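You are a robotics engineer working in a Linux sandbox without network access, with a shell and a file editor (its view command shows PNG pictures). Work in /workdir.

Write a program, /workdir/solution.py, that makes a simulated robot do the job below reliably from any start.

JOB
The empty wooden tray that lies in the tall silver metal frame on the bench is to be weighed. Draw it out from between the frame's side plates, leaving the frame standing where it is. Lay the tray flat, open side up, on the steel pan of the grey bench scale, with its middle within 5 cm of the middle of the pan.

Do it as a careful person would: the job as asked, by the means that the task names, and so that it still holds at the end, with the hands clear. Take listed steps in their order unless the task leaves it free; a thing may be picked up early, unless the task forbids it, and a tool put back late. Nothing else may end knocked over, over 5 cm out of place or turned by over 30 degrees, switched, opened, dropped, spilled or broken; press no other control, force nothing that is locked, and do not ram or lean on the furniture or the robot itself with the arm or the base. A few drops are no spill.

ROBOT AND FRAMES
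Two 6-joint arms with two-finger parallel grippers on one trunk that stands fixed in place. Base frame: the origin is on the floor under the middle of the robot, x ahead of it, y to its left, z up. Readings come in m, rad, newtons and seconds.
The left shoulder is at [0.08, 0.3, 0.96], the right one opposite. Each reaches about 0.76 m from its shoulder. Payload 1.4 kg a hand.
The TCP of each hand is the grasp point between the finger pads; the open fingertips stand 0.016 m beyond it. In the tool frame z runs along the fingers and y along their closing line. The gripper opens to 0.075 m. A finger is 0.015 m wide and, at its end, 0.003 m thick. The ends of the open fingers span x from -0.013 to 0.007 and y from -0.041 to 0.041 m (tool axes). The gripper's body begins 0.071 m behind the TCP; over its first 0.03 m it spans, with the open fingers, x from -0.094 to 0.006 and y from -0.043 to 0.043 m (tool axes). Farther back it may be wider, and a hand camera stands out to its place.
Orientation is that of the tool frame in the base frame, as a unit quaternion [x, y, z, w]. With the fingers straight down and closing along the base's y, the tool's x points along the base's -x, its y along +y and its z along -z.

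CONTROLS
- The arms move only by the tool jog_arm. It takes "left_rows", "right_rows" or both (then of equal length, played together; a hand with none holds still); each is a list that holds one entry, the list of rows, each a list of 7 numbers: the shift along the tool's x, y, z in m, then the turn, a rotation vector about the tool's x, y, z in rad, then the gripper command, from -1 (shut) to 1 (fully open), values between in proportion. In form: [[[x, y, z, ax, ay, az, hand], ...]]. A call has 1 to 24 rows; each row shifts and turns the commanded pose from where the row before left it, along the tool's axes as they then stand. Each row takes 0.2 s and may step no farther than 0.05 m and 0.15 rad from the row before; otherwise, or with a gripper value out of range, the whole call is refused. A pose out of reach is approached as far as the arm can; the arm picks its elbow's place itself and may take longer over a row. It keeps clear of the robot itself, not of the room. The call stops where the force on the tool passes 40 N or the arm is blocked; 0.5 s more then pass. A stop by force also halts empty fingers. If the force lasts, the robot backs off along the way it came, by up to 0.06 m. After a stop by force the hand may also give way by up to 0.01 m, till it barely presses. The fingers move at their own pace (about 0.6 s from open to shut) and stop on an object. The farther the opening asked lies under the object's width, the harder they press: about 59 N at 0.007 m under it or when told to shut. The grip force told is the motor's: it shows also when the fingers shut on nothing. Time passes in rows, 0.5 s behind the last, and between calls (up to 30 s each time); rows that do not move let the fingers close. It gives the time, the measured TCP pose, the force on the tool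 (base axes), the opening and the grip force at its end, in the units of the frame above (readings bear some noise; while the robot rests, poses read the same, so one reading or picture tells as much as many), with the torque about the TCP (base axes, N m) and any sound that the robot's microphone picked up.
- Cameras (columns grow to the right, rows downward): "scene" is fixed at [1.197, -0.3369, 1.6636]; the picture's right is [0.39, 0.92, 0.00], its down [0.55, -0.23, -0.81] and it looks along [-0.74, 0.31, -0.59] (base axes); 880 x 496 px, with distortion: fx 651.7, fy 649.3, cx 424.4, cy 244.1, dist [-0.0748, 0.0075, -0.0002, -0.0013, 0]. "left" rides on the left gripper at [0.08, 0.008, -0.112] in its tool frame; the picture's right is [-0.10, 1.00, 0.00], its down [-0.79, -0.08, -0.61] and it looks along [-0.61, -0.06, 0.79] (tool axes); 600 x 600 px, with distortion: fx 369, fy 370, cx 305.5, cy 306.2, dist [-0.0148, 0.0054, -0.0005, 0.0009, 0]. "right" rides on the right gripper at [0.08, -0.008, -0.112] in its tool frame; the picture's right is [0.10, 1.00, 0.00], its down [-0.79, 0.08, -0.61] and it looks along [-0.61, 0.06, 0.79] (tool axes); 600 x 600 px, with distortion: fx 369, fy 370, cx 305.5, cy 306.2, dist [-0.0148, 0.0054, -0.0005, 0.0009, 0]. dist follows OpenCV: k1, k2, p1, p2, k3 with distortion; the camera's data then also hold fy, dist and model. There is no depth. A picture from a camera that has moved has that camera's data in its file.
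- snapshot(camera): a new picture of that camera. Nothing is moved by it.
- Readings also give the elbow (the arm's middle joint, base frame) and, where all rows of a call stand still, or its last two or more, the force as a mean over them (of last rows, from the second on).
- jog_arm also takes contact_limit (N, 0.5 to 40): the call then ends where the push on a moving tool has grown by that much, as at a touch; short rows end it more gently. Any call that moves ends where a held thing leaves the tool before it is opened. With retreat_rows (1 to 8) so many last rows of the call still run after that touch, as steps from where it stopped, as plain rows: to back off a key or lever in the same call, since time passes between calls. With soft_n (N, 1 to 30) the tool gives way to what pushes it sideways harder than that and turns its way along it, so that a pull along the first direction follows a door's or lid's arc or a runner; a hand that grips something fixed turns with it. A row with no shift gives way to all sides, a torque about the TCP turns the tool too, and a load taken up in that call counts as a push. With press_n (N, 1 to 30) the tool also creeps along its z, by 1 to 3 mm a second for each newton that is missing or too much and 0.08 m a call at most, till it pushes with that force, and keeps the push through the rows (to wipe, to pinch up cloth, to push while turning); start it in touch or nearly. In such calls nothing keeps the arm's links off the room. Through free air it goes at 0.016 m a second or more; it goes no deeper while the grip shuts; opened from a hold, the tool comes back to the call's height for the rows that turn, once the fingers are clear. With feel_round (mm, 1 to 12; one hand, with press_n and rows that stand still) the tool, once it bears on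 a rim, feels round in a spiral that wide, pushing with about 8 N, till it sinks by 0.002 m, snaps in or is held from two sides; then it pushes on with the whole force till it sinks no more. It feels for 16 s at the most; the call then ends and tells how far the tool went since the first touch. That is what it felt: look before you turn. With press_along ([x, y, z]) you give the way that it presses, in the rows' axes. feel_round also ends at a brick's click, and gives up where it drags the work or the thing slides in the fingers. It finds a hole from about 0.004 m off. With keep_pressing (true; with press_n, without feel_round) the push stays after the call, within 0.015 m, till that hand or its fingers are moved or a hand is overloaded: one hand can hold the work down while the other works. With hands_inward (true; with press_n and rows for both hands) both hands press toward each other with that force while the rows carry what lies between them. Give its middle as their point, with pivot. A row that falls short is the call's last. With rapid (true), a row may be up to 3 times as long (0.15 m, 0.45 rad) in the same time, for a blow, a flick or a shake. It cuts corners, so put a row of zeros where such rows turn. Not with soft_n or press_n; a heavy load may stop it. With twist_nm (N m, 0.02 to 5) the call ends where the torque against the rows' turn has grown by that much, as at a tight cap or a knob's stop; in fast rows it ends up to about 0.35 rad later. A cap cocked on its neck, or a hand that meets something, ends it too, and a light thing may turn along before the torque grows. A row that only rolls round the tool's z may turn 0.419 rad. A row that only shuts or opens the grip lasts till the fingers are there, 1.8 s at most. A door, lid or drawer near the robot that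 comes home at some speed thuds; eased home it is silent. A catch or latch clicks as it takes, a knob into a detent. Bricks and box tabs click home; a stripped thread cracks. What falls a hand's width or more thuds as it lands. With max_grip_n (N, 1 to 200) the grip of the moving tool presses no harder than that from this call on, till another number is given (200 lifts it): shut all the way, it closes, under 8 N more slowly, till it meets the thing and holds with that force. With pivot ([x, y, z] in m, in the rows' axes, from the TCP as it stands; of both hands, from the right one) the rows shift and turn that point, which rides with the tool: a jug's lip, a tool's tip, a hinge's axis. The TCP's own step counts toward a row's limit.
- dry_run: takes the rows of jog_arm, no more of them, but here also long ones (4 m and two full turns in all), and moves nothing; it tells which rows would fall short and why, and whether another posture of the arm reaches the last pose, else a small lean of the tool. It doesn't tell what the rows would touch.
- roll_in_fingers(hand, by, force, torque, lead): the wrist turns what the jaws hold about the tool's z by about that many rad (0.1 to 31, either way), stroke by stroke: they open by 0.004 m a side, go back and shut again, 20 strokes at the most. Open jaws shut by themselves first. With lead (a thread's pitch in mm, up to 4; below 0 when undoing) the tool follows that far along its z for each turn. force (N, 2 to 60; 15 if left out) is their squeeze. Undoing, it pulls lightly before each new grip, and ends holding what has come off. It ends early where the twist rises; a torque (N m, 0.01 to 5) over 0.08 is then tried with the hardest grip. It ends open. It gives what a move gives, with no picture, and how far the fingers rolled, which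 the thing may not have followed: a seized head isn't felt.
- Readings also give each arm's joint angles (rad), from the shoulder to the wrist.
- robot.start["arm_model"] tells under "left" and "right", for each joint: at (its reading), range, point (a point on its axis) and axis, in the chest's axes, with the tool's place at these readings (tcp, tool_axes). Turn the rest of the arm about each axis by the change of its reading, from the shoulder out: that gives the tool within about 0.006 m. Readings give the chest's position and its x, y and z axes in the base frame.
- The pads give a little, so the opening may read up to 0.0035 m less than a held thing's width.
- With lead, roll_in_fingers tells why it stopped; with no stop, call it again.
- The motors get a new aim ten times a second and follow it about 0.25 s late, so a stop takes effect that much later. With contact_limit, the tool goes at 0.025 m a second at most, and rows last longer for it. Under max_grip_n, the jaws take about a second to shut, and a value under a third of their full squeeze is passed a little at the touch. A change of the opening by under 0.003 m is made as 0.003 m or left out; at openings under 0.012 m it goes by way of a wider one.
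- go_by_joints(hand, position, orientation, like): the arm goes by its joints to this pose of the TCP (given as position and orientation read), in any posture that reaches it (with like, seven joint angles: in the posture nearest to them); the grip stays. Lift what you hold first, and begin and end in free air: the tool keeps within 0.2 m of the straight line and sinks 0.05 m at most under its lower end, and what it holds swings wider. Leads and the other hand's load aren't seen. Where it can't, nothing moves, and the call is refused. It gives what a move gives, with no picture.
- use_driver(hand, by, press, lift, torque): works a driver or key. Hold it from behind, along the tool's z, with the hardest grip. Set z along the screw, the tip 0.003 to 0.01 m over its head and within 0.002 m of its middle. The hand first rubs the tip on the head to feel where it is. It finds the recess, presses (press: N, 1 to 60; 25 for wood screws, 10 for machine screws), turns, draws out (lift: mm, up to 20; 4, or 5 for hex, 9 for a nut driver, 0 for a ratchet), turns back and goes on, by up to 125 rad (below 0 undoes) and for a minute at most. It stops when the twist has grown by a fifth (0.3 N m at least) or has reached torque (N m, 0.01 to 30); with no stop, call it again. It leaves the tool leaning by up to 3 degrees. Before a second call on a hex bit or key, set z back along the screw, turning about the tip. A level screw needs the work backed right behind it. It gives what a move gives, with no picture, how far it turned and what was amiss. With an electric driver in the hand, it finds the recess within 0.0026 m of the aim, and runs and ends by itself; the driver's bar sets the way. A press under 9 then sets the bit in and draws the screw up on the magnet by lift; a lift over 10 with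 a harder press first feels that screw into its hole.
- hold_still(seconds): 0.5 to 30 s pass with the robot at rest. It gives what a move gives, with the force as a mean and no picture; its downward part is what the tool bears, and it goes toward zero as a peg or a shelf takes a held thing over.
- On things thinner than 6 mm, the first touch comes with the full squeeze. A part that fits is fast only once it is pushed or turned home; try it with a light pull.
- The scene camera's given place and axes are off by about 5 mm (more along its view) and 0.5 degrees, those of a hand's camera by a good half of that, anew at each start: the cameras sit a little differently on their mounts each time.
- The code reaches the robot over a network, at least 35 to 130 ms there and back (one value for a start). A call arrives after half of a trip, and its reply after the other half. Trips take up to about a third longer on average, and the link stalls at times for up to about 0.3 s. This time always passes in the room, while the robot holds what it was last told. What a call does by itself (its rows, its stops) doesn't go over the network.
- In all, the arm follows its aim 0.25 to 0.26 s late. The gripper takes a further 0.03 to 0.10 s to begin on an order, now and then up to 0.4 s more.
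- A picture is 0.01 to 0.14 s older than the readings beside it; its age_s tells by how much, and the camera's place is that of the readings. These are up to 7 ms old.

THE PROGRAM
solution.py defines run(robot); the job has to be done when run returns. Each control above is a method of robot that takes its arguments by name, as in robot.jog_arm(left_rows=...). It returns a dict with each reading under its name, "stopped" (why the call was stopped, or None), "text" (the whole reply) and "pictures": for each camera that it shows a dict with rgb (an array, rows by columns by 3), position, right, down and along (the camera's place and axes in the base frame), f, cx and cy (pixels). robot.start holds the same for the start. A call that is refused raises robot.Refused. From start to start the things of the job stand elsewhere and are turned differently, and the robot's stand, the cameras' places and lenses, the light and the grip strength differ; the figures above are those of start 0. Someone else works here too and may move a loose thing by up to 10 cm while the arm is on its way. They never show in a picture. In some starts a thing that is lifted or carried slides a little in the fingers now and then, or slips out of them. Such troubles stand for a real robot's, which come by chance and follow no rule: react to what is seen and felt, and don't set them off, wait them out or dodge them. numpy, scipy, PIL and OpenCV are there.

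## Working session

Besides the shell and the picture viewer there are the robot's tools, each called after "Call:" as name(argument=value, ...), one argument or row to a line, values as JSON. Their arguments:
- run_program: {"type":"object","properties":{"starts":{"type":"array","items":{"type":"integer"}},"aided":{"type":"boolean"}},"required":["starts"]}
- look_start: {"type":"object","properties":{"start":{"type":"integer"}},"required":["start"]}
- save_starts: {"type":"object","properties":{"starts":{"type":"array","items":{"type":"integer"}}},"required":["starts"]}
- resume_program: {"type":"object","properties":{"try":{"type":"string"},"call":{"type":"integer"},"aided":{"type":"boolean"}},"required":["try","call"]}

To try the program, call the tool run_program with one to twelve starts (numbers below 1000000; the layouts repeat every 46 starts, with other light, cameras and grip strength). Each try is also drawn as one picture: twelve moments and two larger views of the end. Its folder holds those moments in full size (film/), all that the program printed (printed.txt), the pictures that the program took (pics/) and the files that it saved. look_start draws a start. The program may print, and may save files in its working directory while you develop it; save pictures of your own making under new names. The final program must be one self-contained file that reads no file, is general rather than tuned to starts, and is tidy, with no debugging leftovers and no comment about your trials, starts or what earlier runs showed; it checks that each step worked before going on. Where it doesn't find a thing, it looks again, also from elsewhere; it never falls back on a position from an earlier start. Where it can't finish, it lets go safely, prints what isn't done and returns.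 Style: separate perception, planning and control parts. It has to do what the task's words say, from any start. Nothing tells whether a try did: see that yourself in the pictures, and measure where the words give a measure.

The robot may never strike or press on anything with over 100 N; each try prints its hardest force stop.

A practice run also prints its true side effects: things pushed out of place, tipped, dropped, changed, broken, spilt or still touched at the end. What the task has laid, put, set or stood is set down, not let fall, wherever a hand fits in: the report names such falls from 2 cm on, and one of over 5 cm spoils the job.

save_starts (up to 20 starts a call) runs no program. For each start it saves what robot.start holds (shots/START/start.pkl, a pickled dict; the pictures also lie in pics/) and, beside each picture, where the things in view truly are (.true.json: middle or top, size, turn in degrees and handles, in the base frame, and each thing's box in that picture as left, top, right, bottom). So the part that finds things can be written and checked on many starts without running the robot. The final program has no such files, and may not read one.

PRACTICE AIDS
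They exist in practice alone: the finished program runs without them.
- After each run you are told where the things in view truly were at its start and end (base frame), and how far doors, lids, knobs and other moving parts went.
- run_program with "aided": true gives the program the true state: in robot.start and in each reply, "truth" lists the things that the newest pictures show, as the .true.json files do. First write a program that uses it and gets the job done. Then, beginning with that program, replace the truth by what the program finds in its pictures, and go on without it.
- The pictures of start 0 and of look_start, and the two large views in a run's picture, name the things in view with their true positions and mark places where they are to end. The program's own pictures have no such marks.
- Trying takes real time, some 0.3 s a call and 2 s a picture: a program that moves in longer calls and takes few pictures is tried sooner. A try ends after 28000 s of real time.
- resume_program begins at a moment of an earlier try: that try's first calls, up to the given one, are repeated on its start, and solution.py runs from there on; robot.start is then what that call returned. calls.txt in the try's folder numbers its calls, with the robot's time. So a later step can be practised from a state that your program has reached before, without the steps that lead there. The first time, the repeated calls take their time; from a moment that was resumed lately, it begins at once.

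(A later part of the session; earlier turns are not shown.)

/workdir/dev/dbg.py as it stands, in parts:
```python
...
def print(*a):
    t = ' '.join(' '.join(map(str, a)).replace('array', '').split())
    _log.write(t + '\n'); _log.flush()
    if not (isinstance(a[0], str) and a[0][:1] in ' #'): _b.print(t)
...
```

```bash
cd /workdir && python3 - <<'E'
import numpy as np
d={1381:((0.678,0.081,0.998),(0.69,0.089,0.985)),1383:((0.546,0.352,0.998),(0.541,0.35,0.985)),1385:((0.651,0.059,0.998),(0.64,0.055,0.985)),
1390:((0.534,0.243,0.994),(0.516,0.25,0.979)),1391:((0.536,0.193,0.998),(0.539,0.2,0.985)),1395:((0.667,0.149,0.998),(0.665,0.15,0.985)),
1403:((0.733,0.039,0.998),(0.74,0.054,0.985)),1406:((0.52,0.247,0.998),(0.523,0.25,0.985)),1410:((0.511,0.1,0.998),(0.527,0.1,0.985)),
1412:((0.726,0.301,0.998),(0.718,0.3,0.985)),1415:((0.743,0.047,0.998),(0.74,0.06,0.985)),1423:((0.678,0.036,0.998),(0.69,0.029,0.985))}
for k,(t,p) in d.items():
    t,p=np.array(t),np.array(p); print(k, round(100*np.linalg.norm((t-p)[:2]),1),'cm; dz',round(1000*(t-p)[2]))
from PIL import Image, ImageDraw
import glob
ims=[]
for k in d:
    f=sorted(glob.glob(f'runs/064_start{k}/film/*'))[-1]
    print(f)
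    im=Image.open(f).convert('RGB'); im=im.resize((640,int(640*im.height/im.width))); ImageDraw.Draw(im).text((5,5),str(k),fill=(255,0,0)); ims.append(im)
w,h=ims[0].size
S=Image.new('RGB',(3*w,4*h))
for i,im in enumerate(ims): S.paste(im,((i%3)*w,(i//3)*h))
S.save('dev/ends064.jpg',quality=88)
E
ls runs/064_start1390 runs/064_start1390/film
```

```text
1381 1.4 cm; dz 13
1383 0.5 cm; dz 13
1385 1.2 cm; dz 13
1390 1.9 cm; dz 15
1391 0.8 cm; dz 13
1395 0.2 cm; dz 13
1403 1.7 cm; dz 13
1406 0.4 cm; dz 13
1410 1.6 cm; dz 13
1412 0.8 cm; dz 13
1415 1.3 cm; dz 13
1423 1.4 cm; dz 13
runs/064_start1381/film/11_318s.png
runs/064_start1383/film/11_228s.png
runs/064_start1385/film/11_166s.png
runs/064_start1390/film/11_241s.png
runs/064_start1391/film/11_209s.png
runs/064_start1395/film/11_216s.png
runs/064_start1403/film/11_297s.png
runs/064_start1406/film/11_207s.png
runs/064_start1410/film/11_156s.png
runs/064_start1412/film/11_216s.png
runs/064_start1415/film/11_318s.png
runs/064_start1423/film/11_208s.png
runs/064_start1390:
calls.txt
film
film.png
pics
printed.txt
solution.py

runs/064_start1390/film:
00_0s.png
01_26s.png
02_62s.png
03_80s.png
04_96s.png
05_111s.png
06_133s.png
07_151s.png
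08_166s.png
09_180s.png
10_214s.png
11_241s.png
```

View /workdir/runs/064_start1390/film.png

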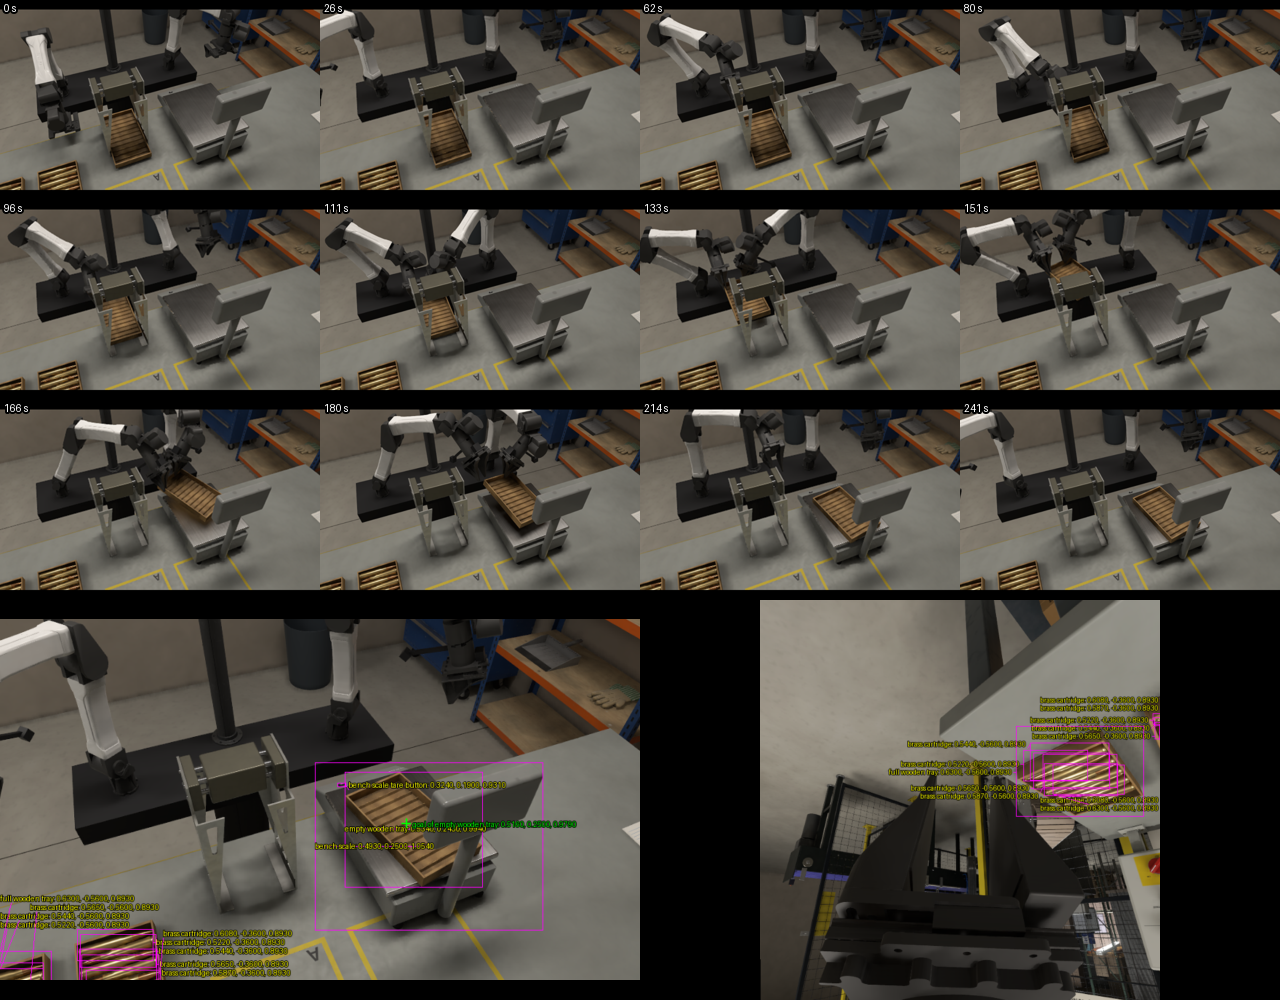

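View /workdir/dev/ends064.jpg

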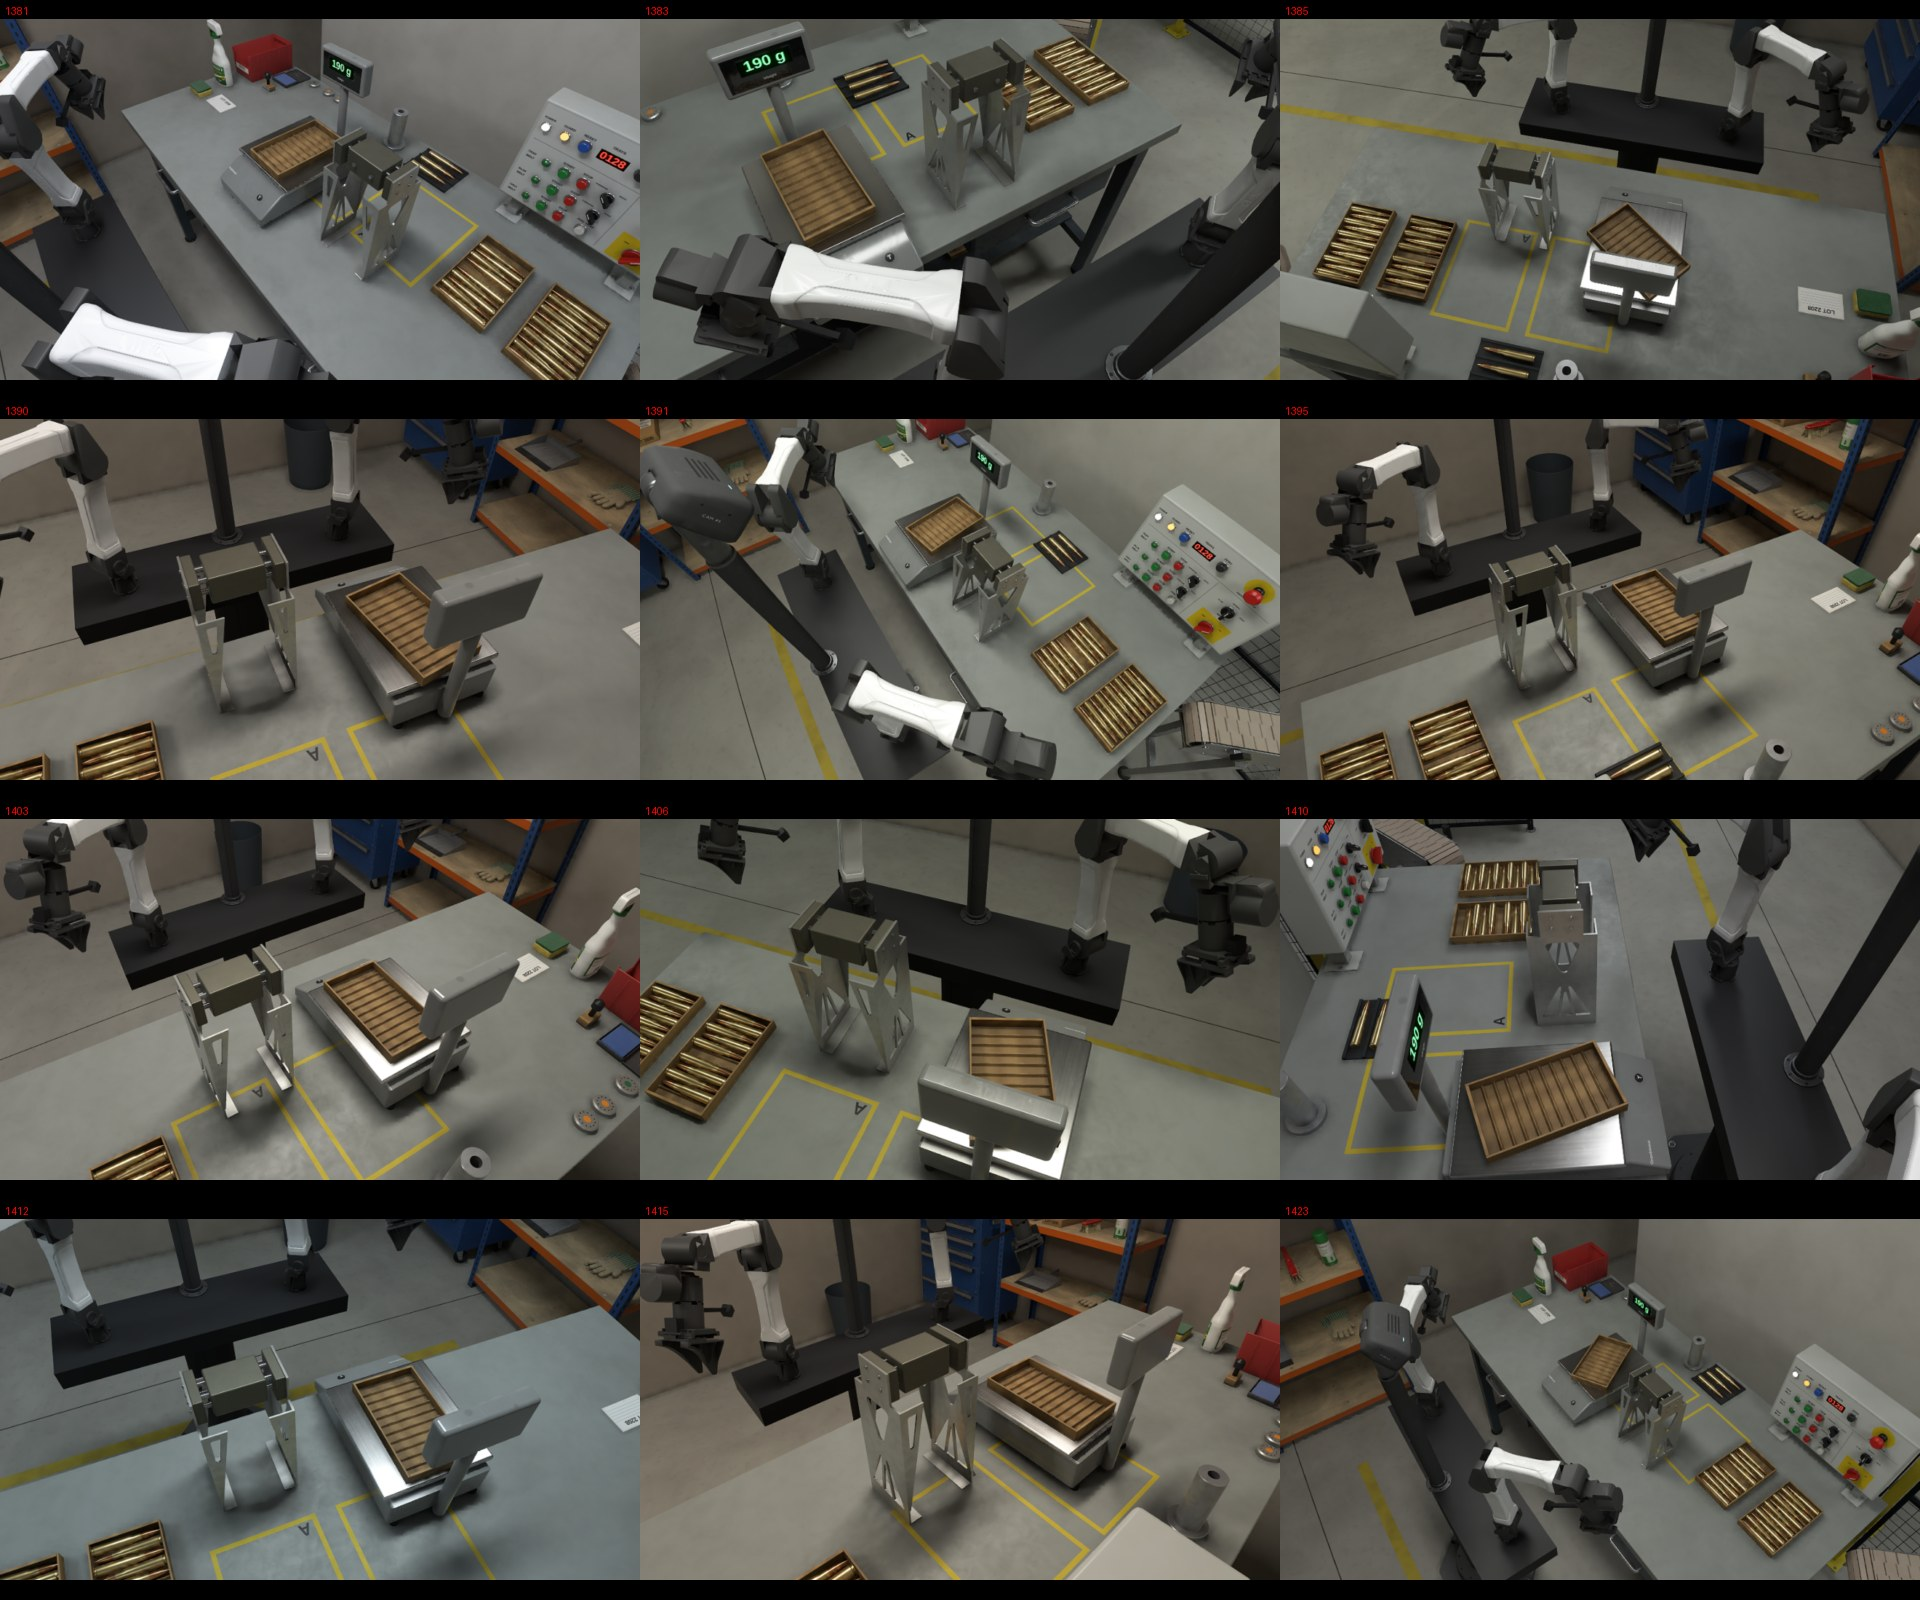

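```bash
cd /workdir/runs && cat 064_start1381/printed.txt; cut -c1-200 064_start1381/calls.txt | sed -n 55,146p; ls 064_start1381/pics | grep png | tr '\n' ' '
```

```text
Setback: the tray does not come to lie flat.
Done: the tray lies on the pan.
55 130.8 s snapshot
56 135.6 s jog_arm
57 135.6 s snapshot
58 140.3 s jog_arm
59 140.3 s snapshot
60 142.4 s jog_arm
61 146.6 s jog_arm
62 147.8 s jog_arm
63 147.8 s snapshot
64 151.5 s jog_arm
65 153.1 s jog_arm
66 153.2 s snapshot
67 158.0 s jog_arm
68 159.8 s jog_arm
69 160.8 s jog_arm
70 164.3 s jog_arm
71 165.3 s jog_arm
72 166.2 s jog_arm
73 168.2 s jog_arm
74 168.3 s snapshot
75 172.0 s jog_arm
76 173.0 s jog_arm
77 174.0 s jog_arm
78 174.8 s jog_arm
79 175.5 s jog_arm
80 176.7 s jog_arm
81 179.1 s jog_arm
82 180.9 s jog_arm
83 182.7 s jog_arm
84 184.8 s jog_arm
85 188.4 s jog_arm
86 189.2 s jog_arm
87 189.9 s jog_arm
88 190.9 s jog_arm
89 190.9 s snapshot
90 194.7 s jog_arm
91 195.6 s jog_arm
92 196.6 s jog_arm
93 197.6 s jog_arm
94 198.6 s jog_arm
95 199.7 s jog_arm
96 201.0 s jog_arm
97 202.2 s jog_arm
98 203.3 s jog_arm
99 204.7 s jog_arm
100 206.3 s jog_arm
101 207.8 s jog_arm
102 208.6 s jog_arm
103 210.5 s jog_arm
104 212.2 s jog_arm
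105 213.9 s jog_arm
106 215.7 s jog_arm
107 215.8 s snapshot
108 247.1 s jog_arm
109 248.5 s jog_arm
110 249.8 s jog_arm
111 251.2 s jog_arm
112 251.3 s snapshot
113 259.6 s snapshot
114 262.1 s jog_arm
115 262.9 s jog_arm
116 263.0 s snapshot
117 265.1 s jog_arm
118 265.8 s jog_arm
119 265.9 s snapshot
120 268.0 s jog_arm
121 269.4 s jog_arm
122 270.8 s jog_arm
123 274.3 s jog_arm
124 275.1 s jog_arm
125 275.9 s jog_arm
126 276.6 s jog_arm
127 276.7 s snapshot
128 280.5 s jog_arm
129 281.5 s jog_arm
130 282.5 s jog_arm
131 283.4 s jog_arm
132 284.4 s jog_arm
133 285.4 s jog_arm
134 286.4 s jog_arm
135 287.6 s jog_arm
136 289.1 s jog_arm
137 290.7 s jog_arm
138 291.7 s jog_arm
139 294.0 s jog_arm
140 295.6 s jog_arm
141 297.2 s jog_arm
142 299.4 s jog_arm
143 299.4 s snapshot
144 318.4 s snapshot
000_left.png 000_right.png 000_scene.png 014_scene.png 020_scene.png 021_right.png 025_right.png 029_right.png 032_scene.png 034_scene.png 036_scene.png 045_left.png 047_left.png 051_left.png 054_scene.png 056_scene.png 058_scene.png 065_scene.png 067_scene.png 069_scene.png 074_scene.png 077_scene.png 086_scene.png 103_scene.png 123_scene.png 129_scene.png 130_left.png 133_left.png 137_left.png 145_scene.png 162_scene.png 163_scene.png 
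```

View /workdir/runs/064_start1381/film.png

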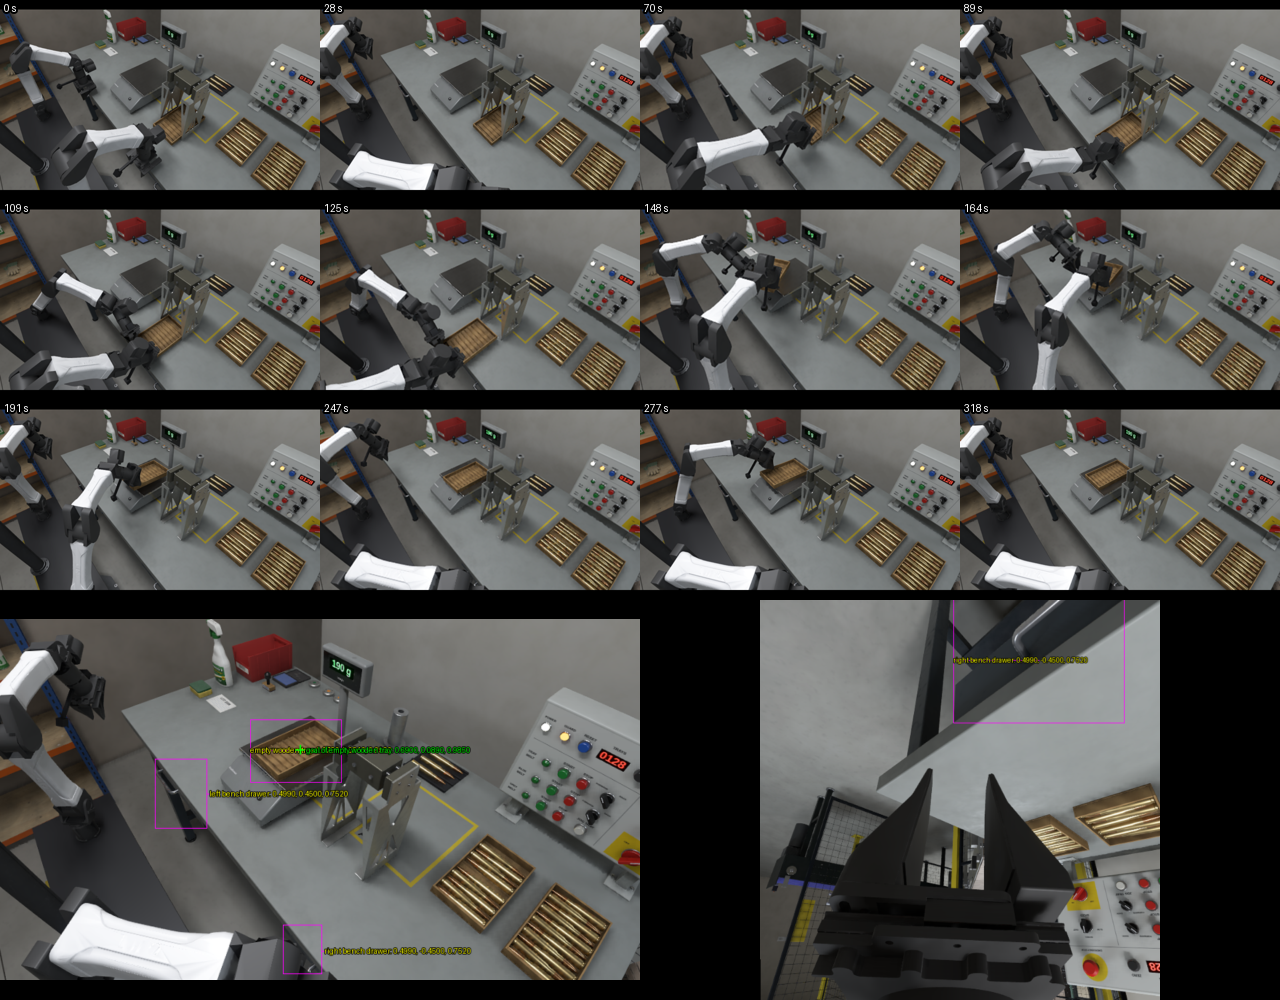

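View /workdir/runs/064_start1403/film.png

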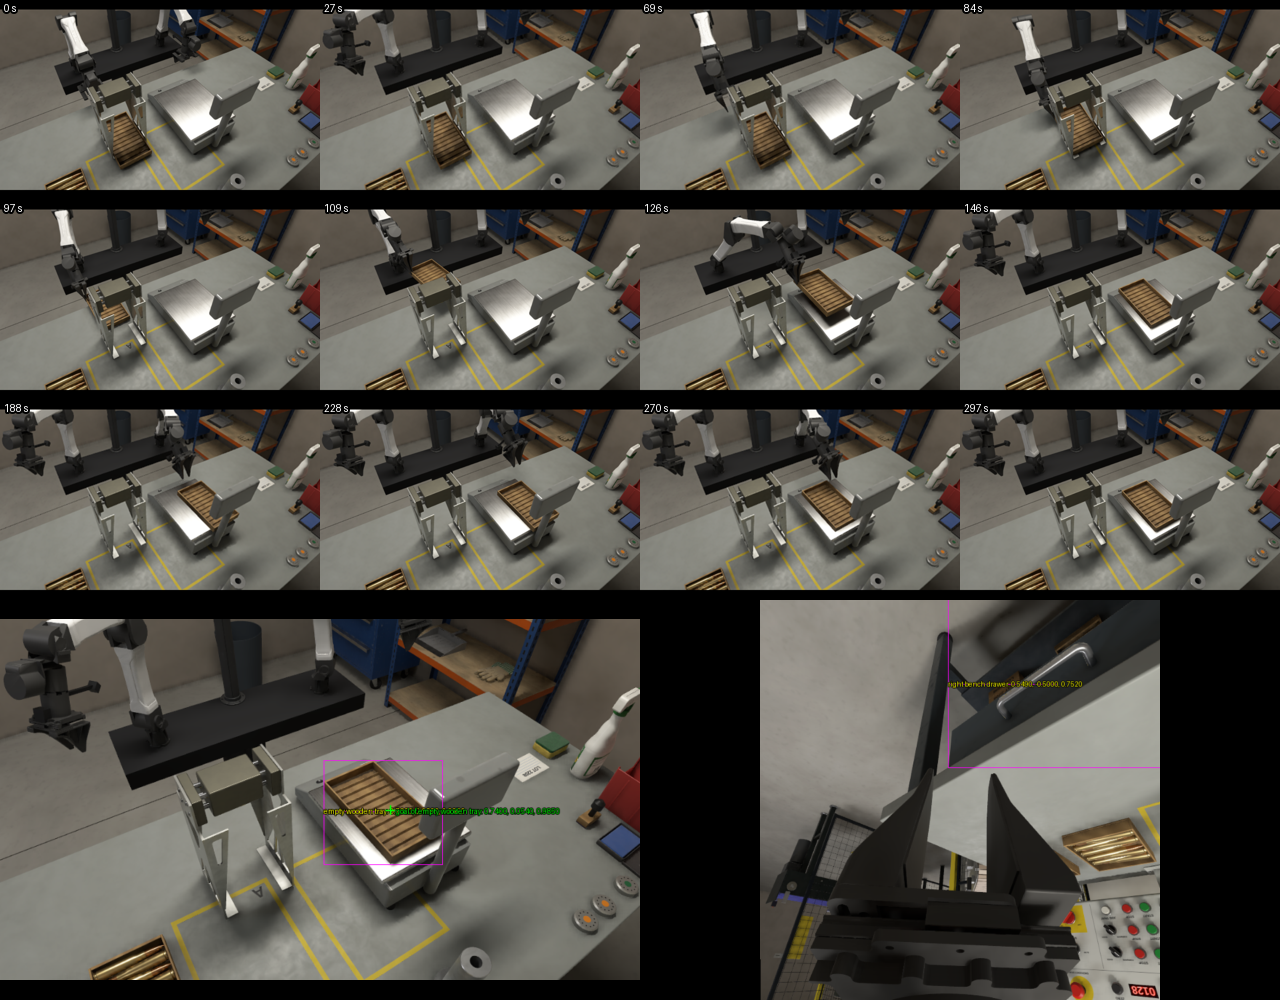

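```bash
cd /workdir/runs && cut -c1-200 064_start1403/calls.txt | sed -n 58,112p | tr '\n' ';'; echo; ls 064_start1403/pics | grep png | tr '\n' ' '; python3 - <<'E'
from PIL import Image, ImageDraw
import glob
fs=sorted(glob.glob('064_start1403/pics/*.png'))[-12:]
S=Image.new('RGB',(4*480,3*400))
for i,f in enumerate(fs):
    im=Image.open(f).convert('RGB'); s=min(480/im.width,400/im.height); im=im.resize((int(im.width*s),int(im.height*s))); ImageDraw.Draw(im).text((5,5),f.split('/')[-1],fill=(255,0,0)); S.paste(im,((i%4)*480,(i//4)*400))
S.save('../dev/a.jpg',quality=88)
E
```

```text
58 143.1 s jog_arm;59 144.8 s jog_arm;60 146.3 s jog_arm;61 146.3 s snapshot;62 173.3 s jog_arm;63 175.0 s jog_arm;64 176.5 s jog_arm;65 178.1 s jog_arm;66 178.1 s snapshot;67 186.2 s snapshot;68 188.4 s jog_arm;69 189.1 s jog_arm;70 189.2 s snapshot;71 192.6 s jog_arm;72 194.3 s jog_arm;73 196.3 s jog_arm;74 197.7 s jog_arm;75 197.7 s snapshot;76 222.8 s jog_arm;77 224.5 s jog_arm;78 226.1 s jog_arm;79 227.6 s jog_arm;80 227.7 s snapshot;81 236.3 s snapshot;82 238.7 s jog_arm;83 239.5 s jog_arm;84 239.5 s snapshot;85 241.7 s jog_arm;86 241.7 s snapshot;87 243.8 s jog_arm;88 245.1 s jog_arm;89 246.1 s jog_arm;90 249.4 s jog_arm;91 250.3 s jog_arm;92 251.5 s jog_arm;93 251.6 s snapshot;94 255.8 s jog_arm;95 255.9 s snapshot;96 260.1 s jog_arm;97 261.0 s jog_arm;98 262.0 s jog_arm;99 262.9 s jog_arm;100 264.1 s jog_arm;101 265.0 s jog_arm;102 266.0 s jog_arm;103 267.4 s jog_arm;104 268.9 s jog_arm;105 270.4 s jog_arm;106 271.2 s jog_arm;107 272.8 s jog_arm;108 274.4 s jog_arm;109 275.9 s jog_arm;110 277.4 s jog_arm;111 277.5 s snapshot;112 297.3 s snapshot;
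000_left.png 000_right.png 000_scene.png 014_scene.png 020_scene.png 021_right.png 025_right.png 029_right.png 032_scene.png 034_scene.png 036_scene.png 038_scene.png 040_scene.png 048_scene.png 050_scene.png 052_scene.png 055_scene.png 072_scene.png 078_scene.png 079_left.png 083_left.png 088_scene.png 094_scene.png 095_left.png 098_left.png 101_left.png 108_scene.png 110_scene.png 127_scene.png 128_scene.png 
```

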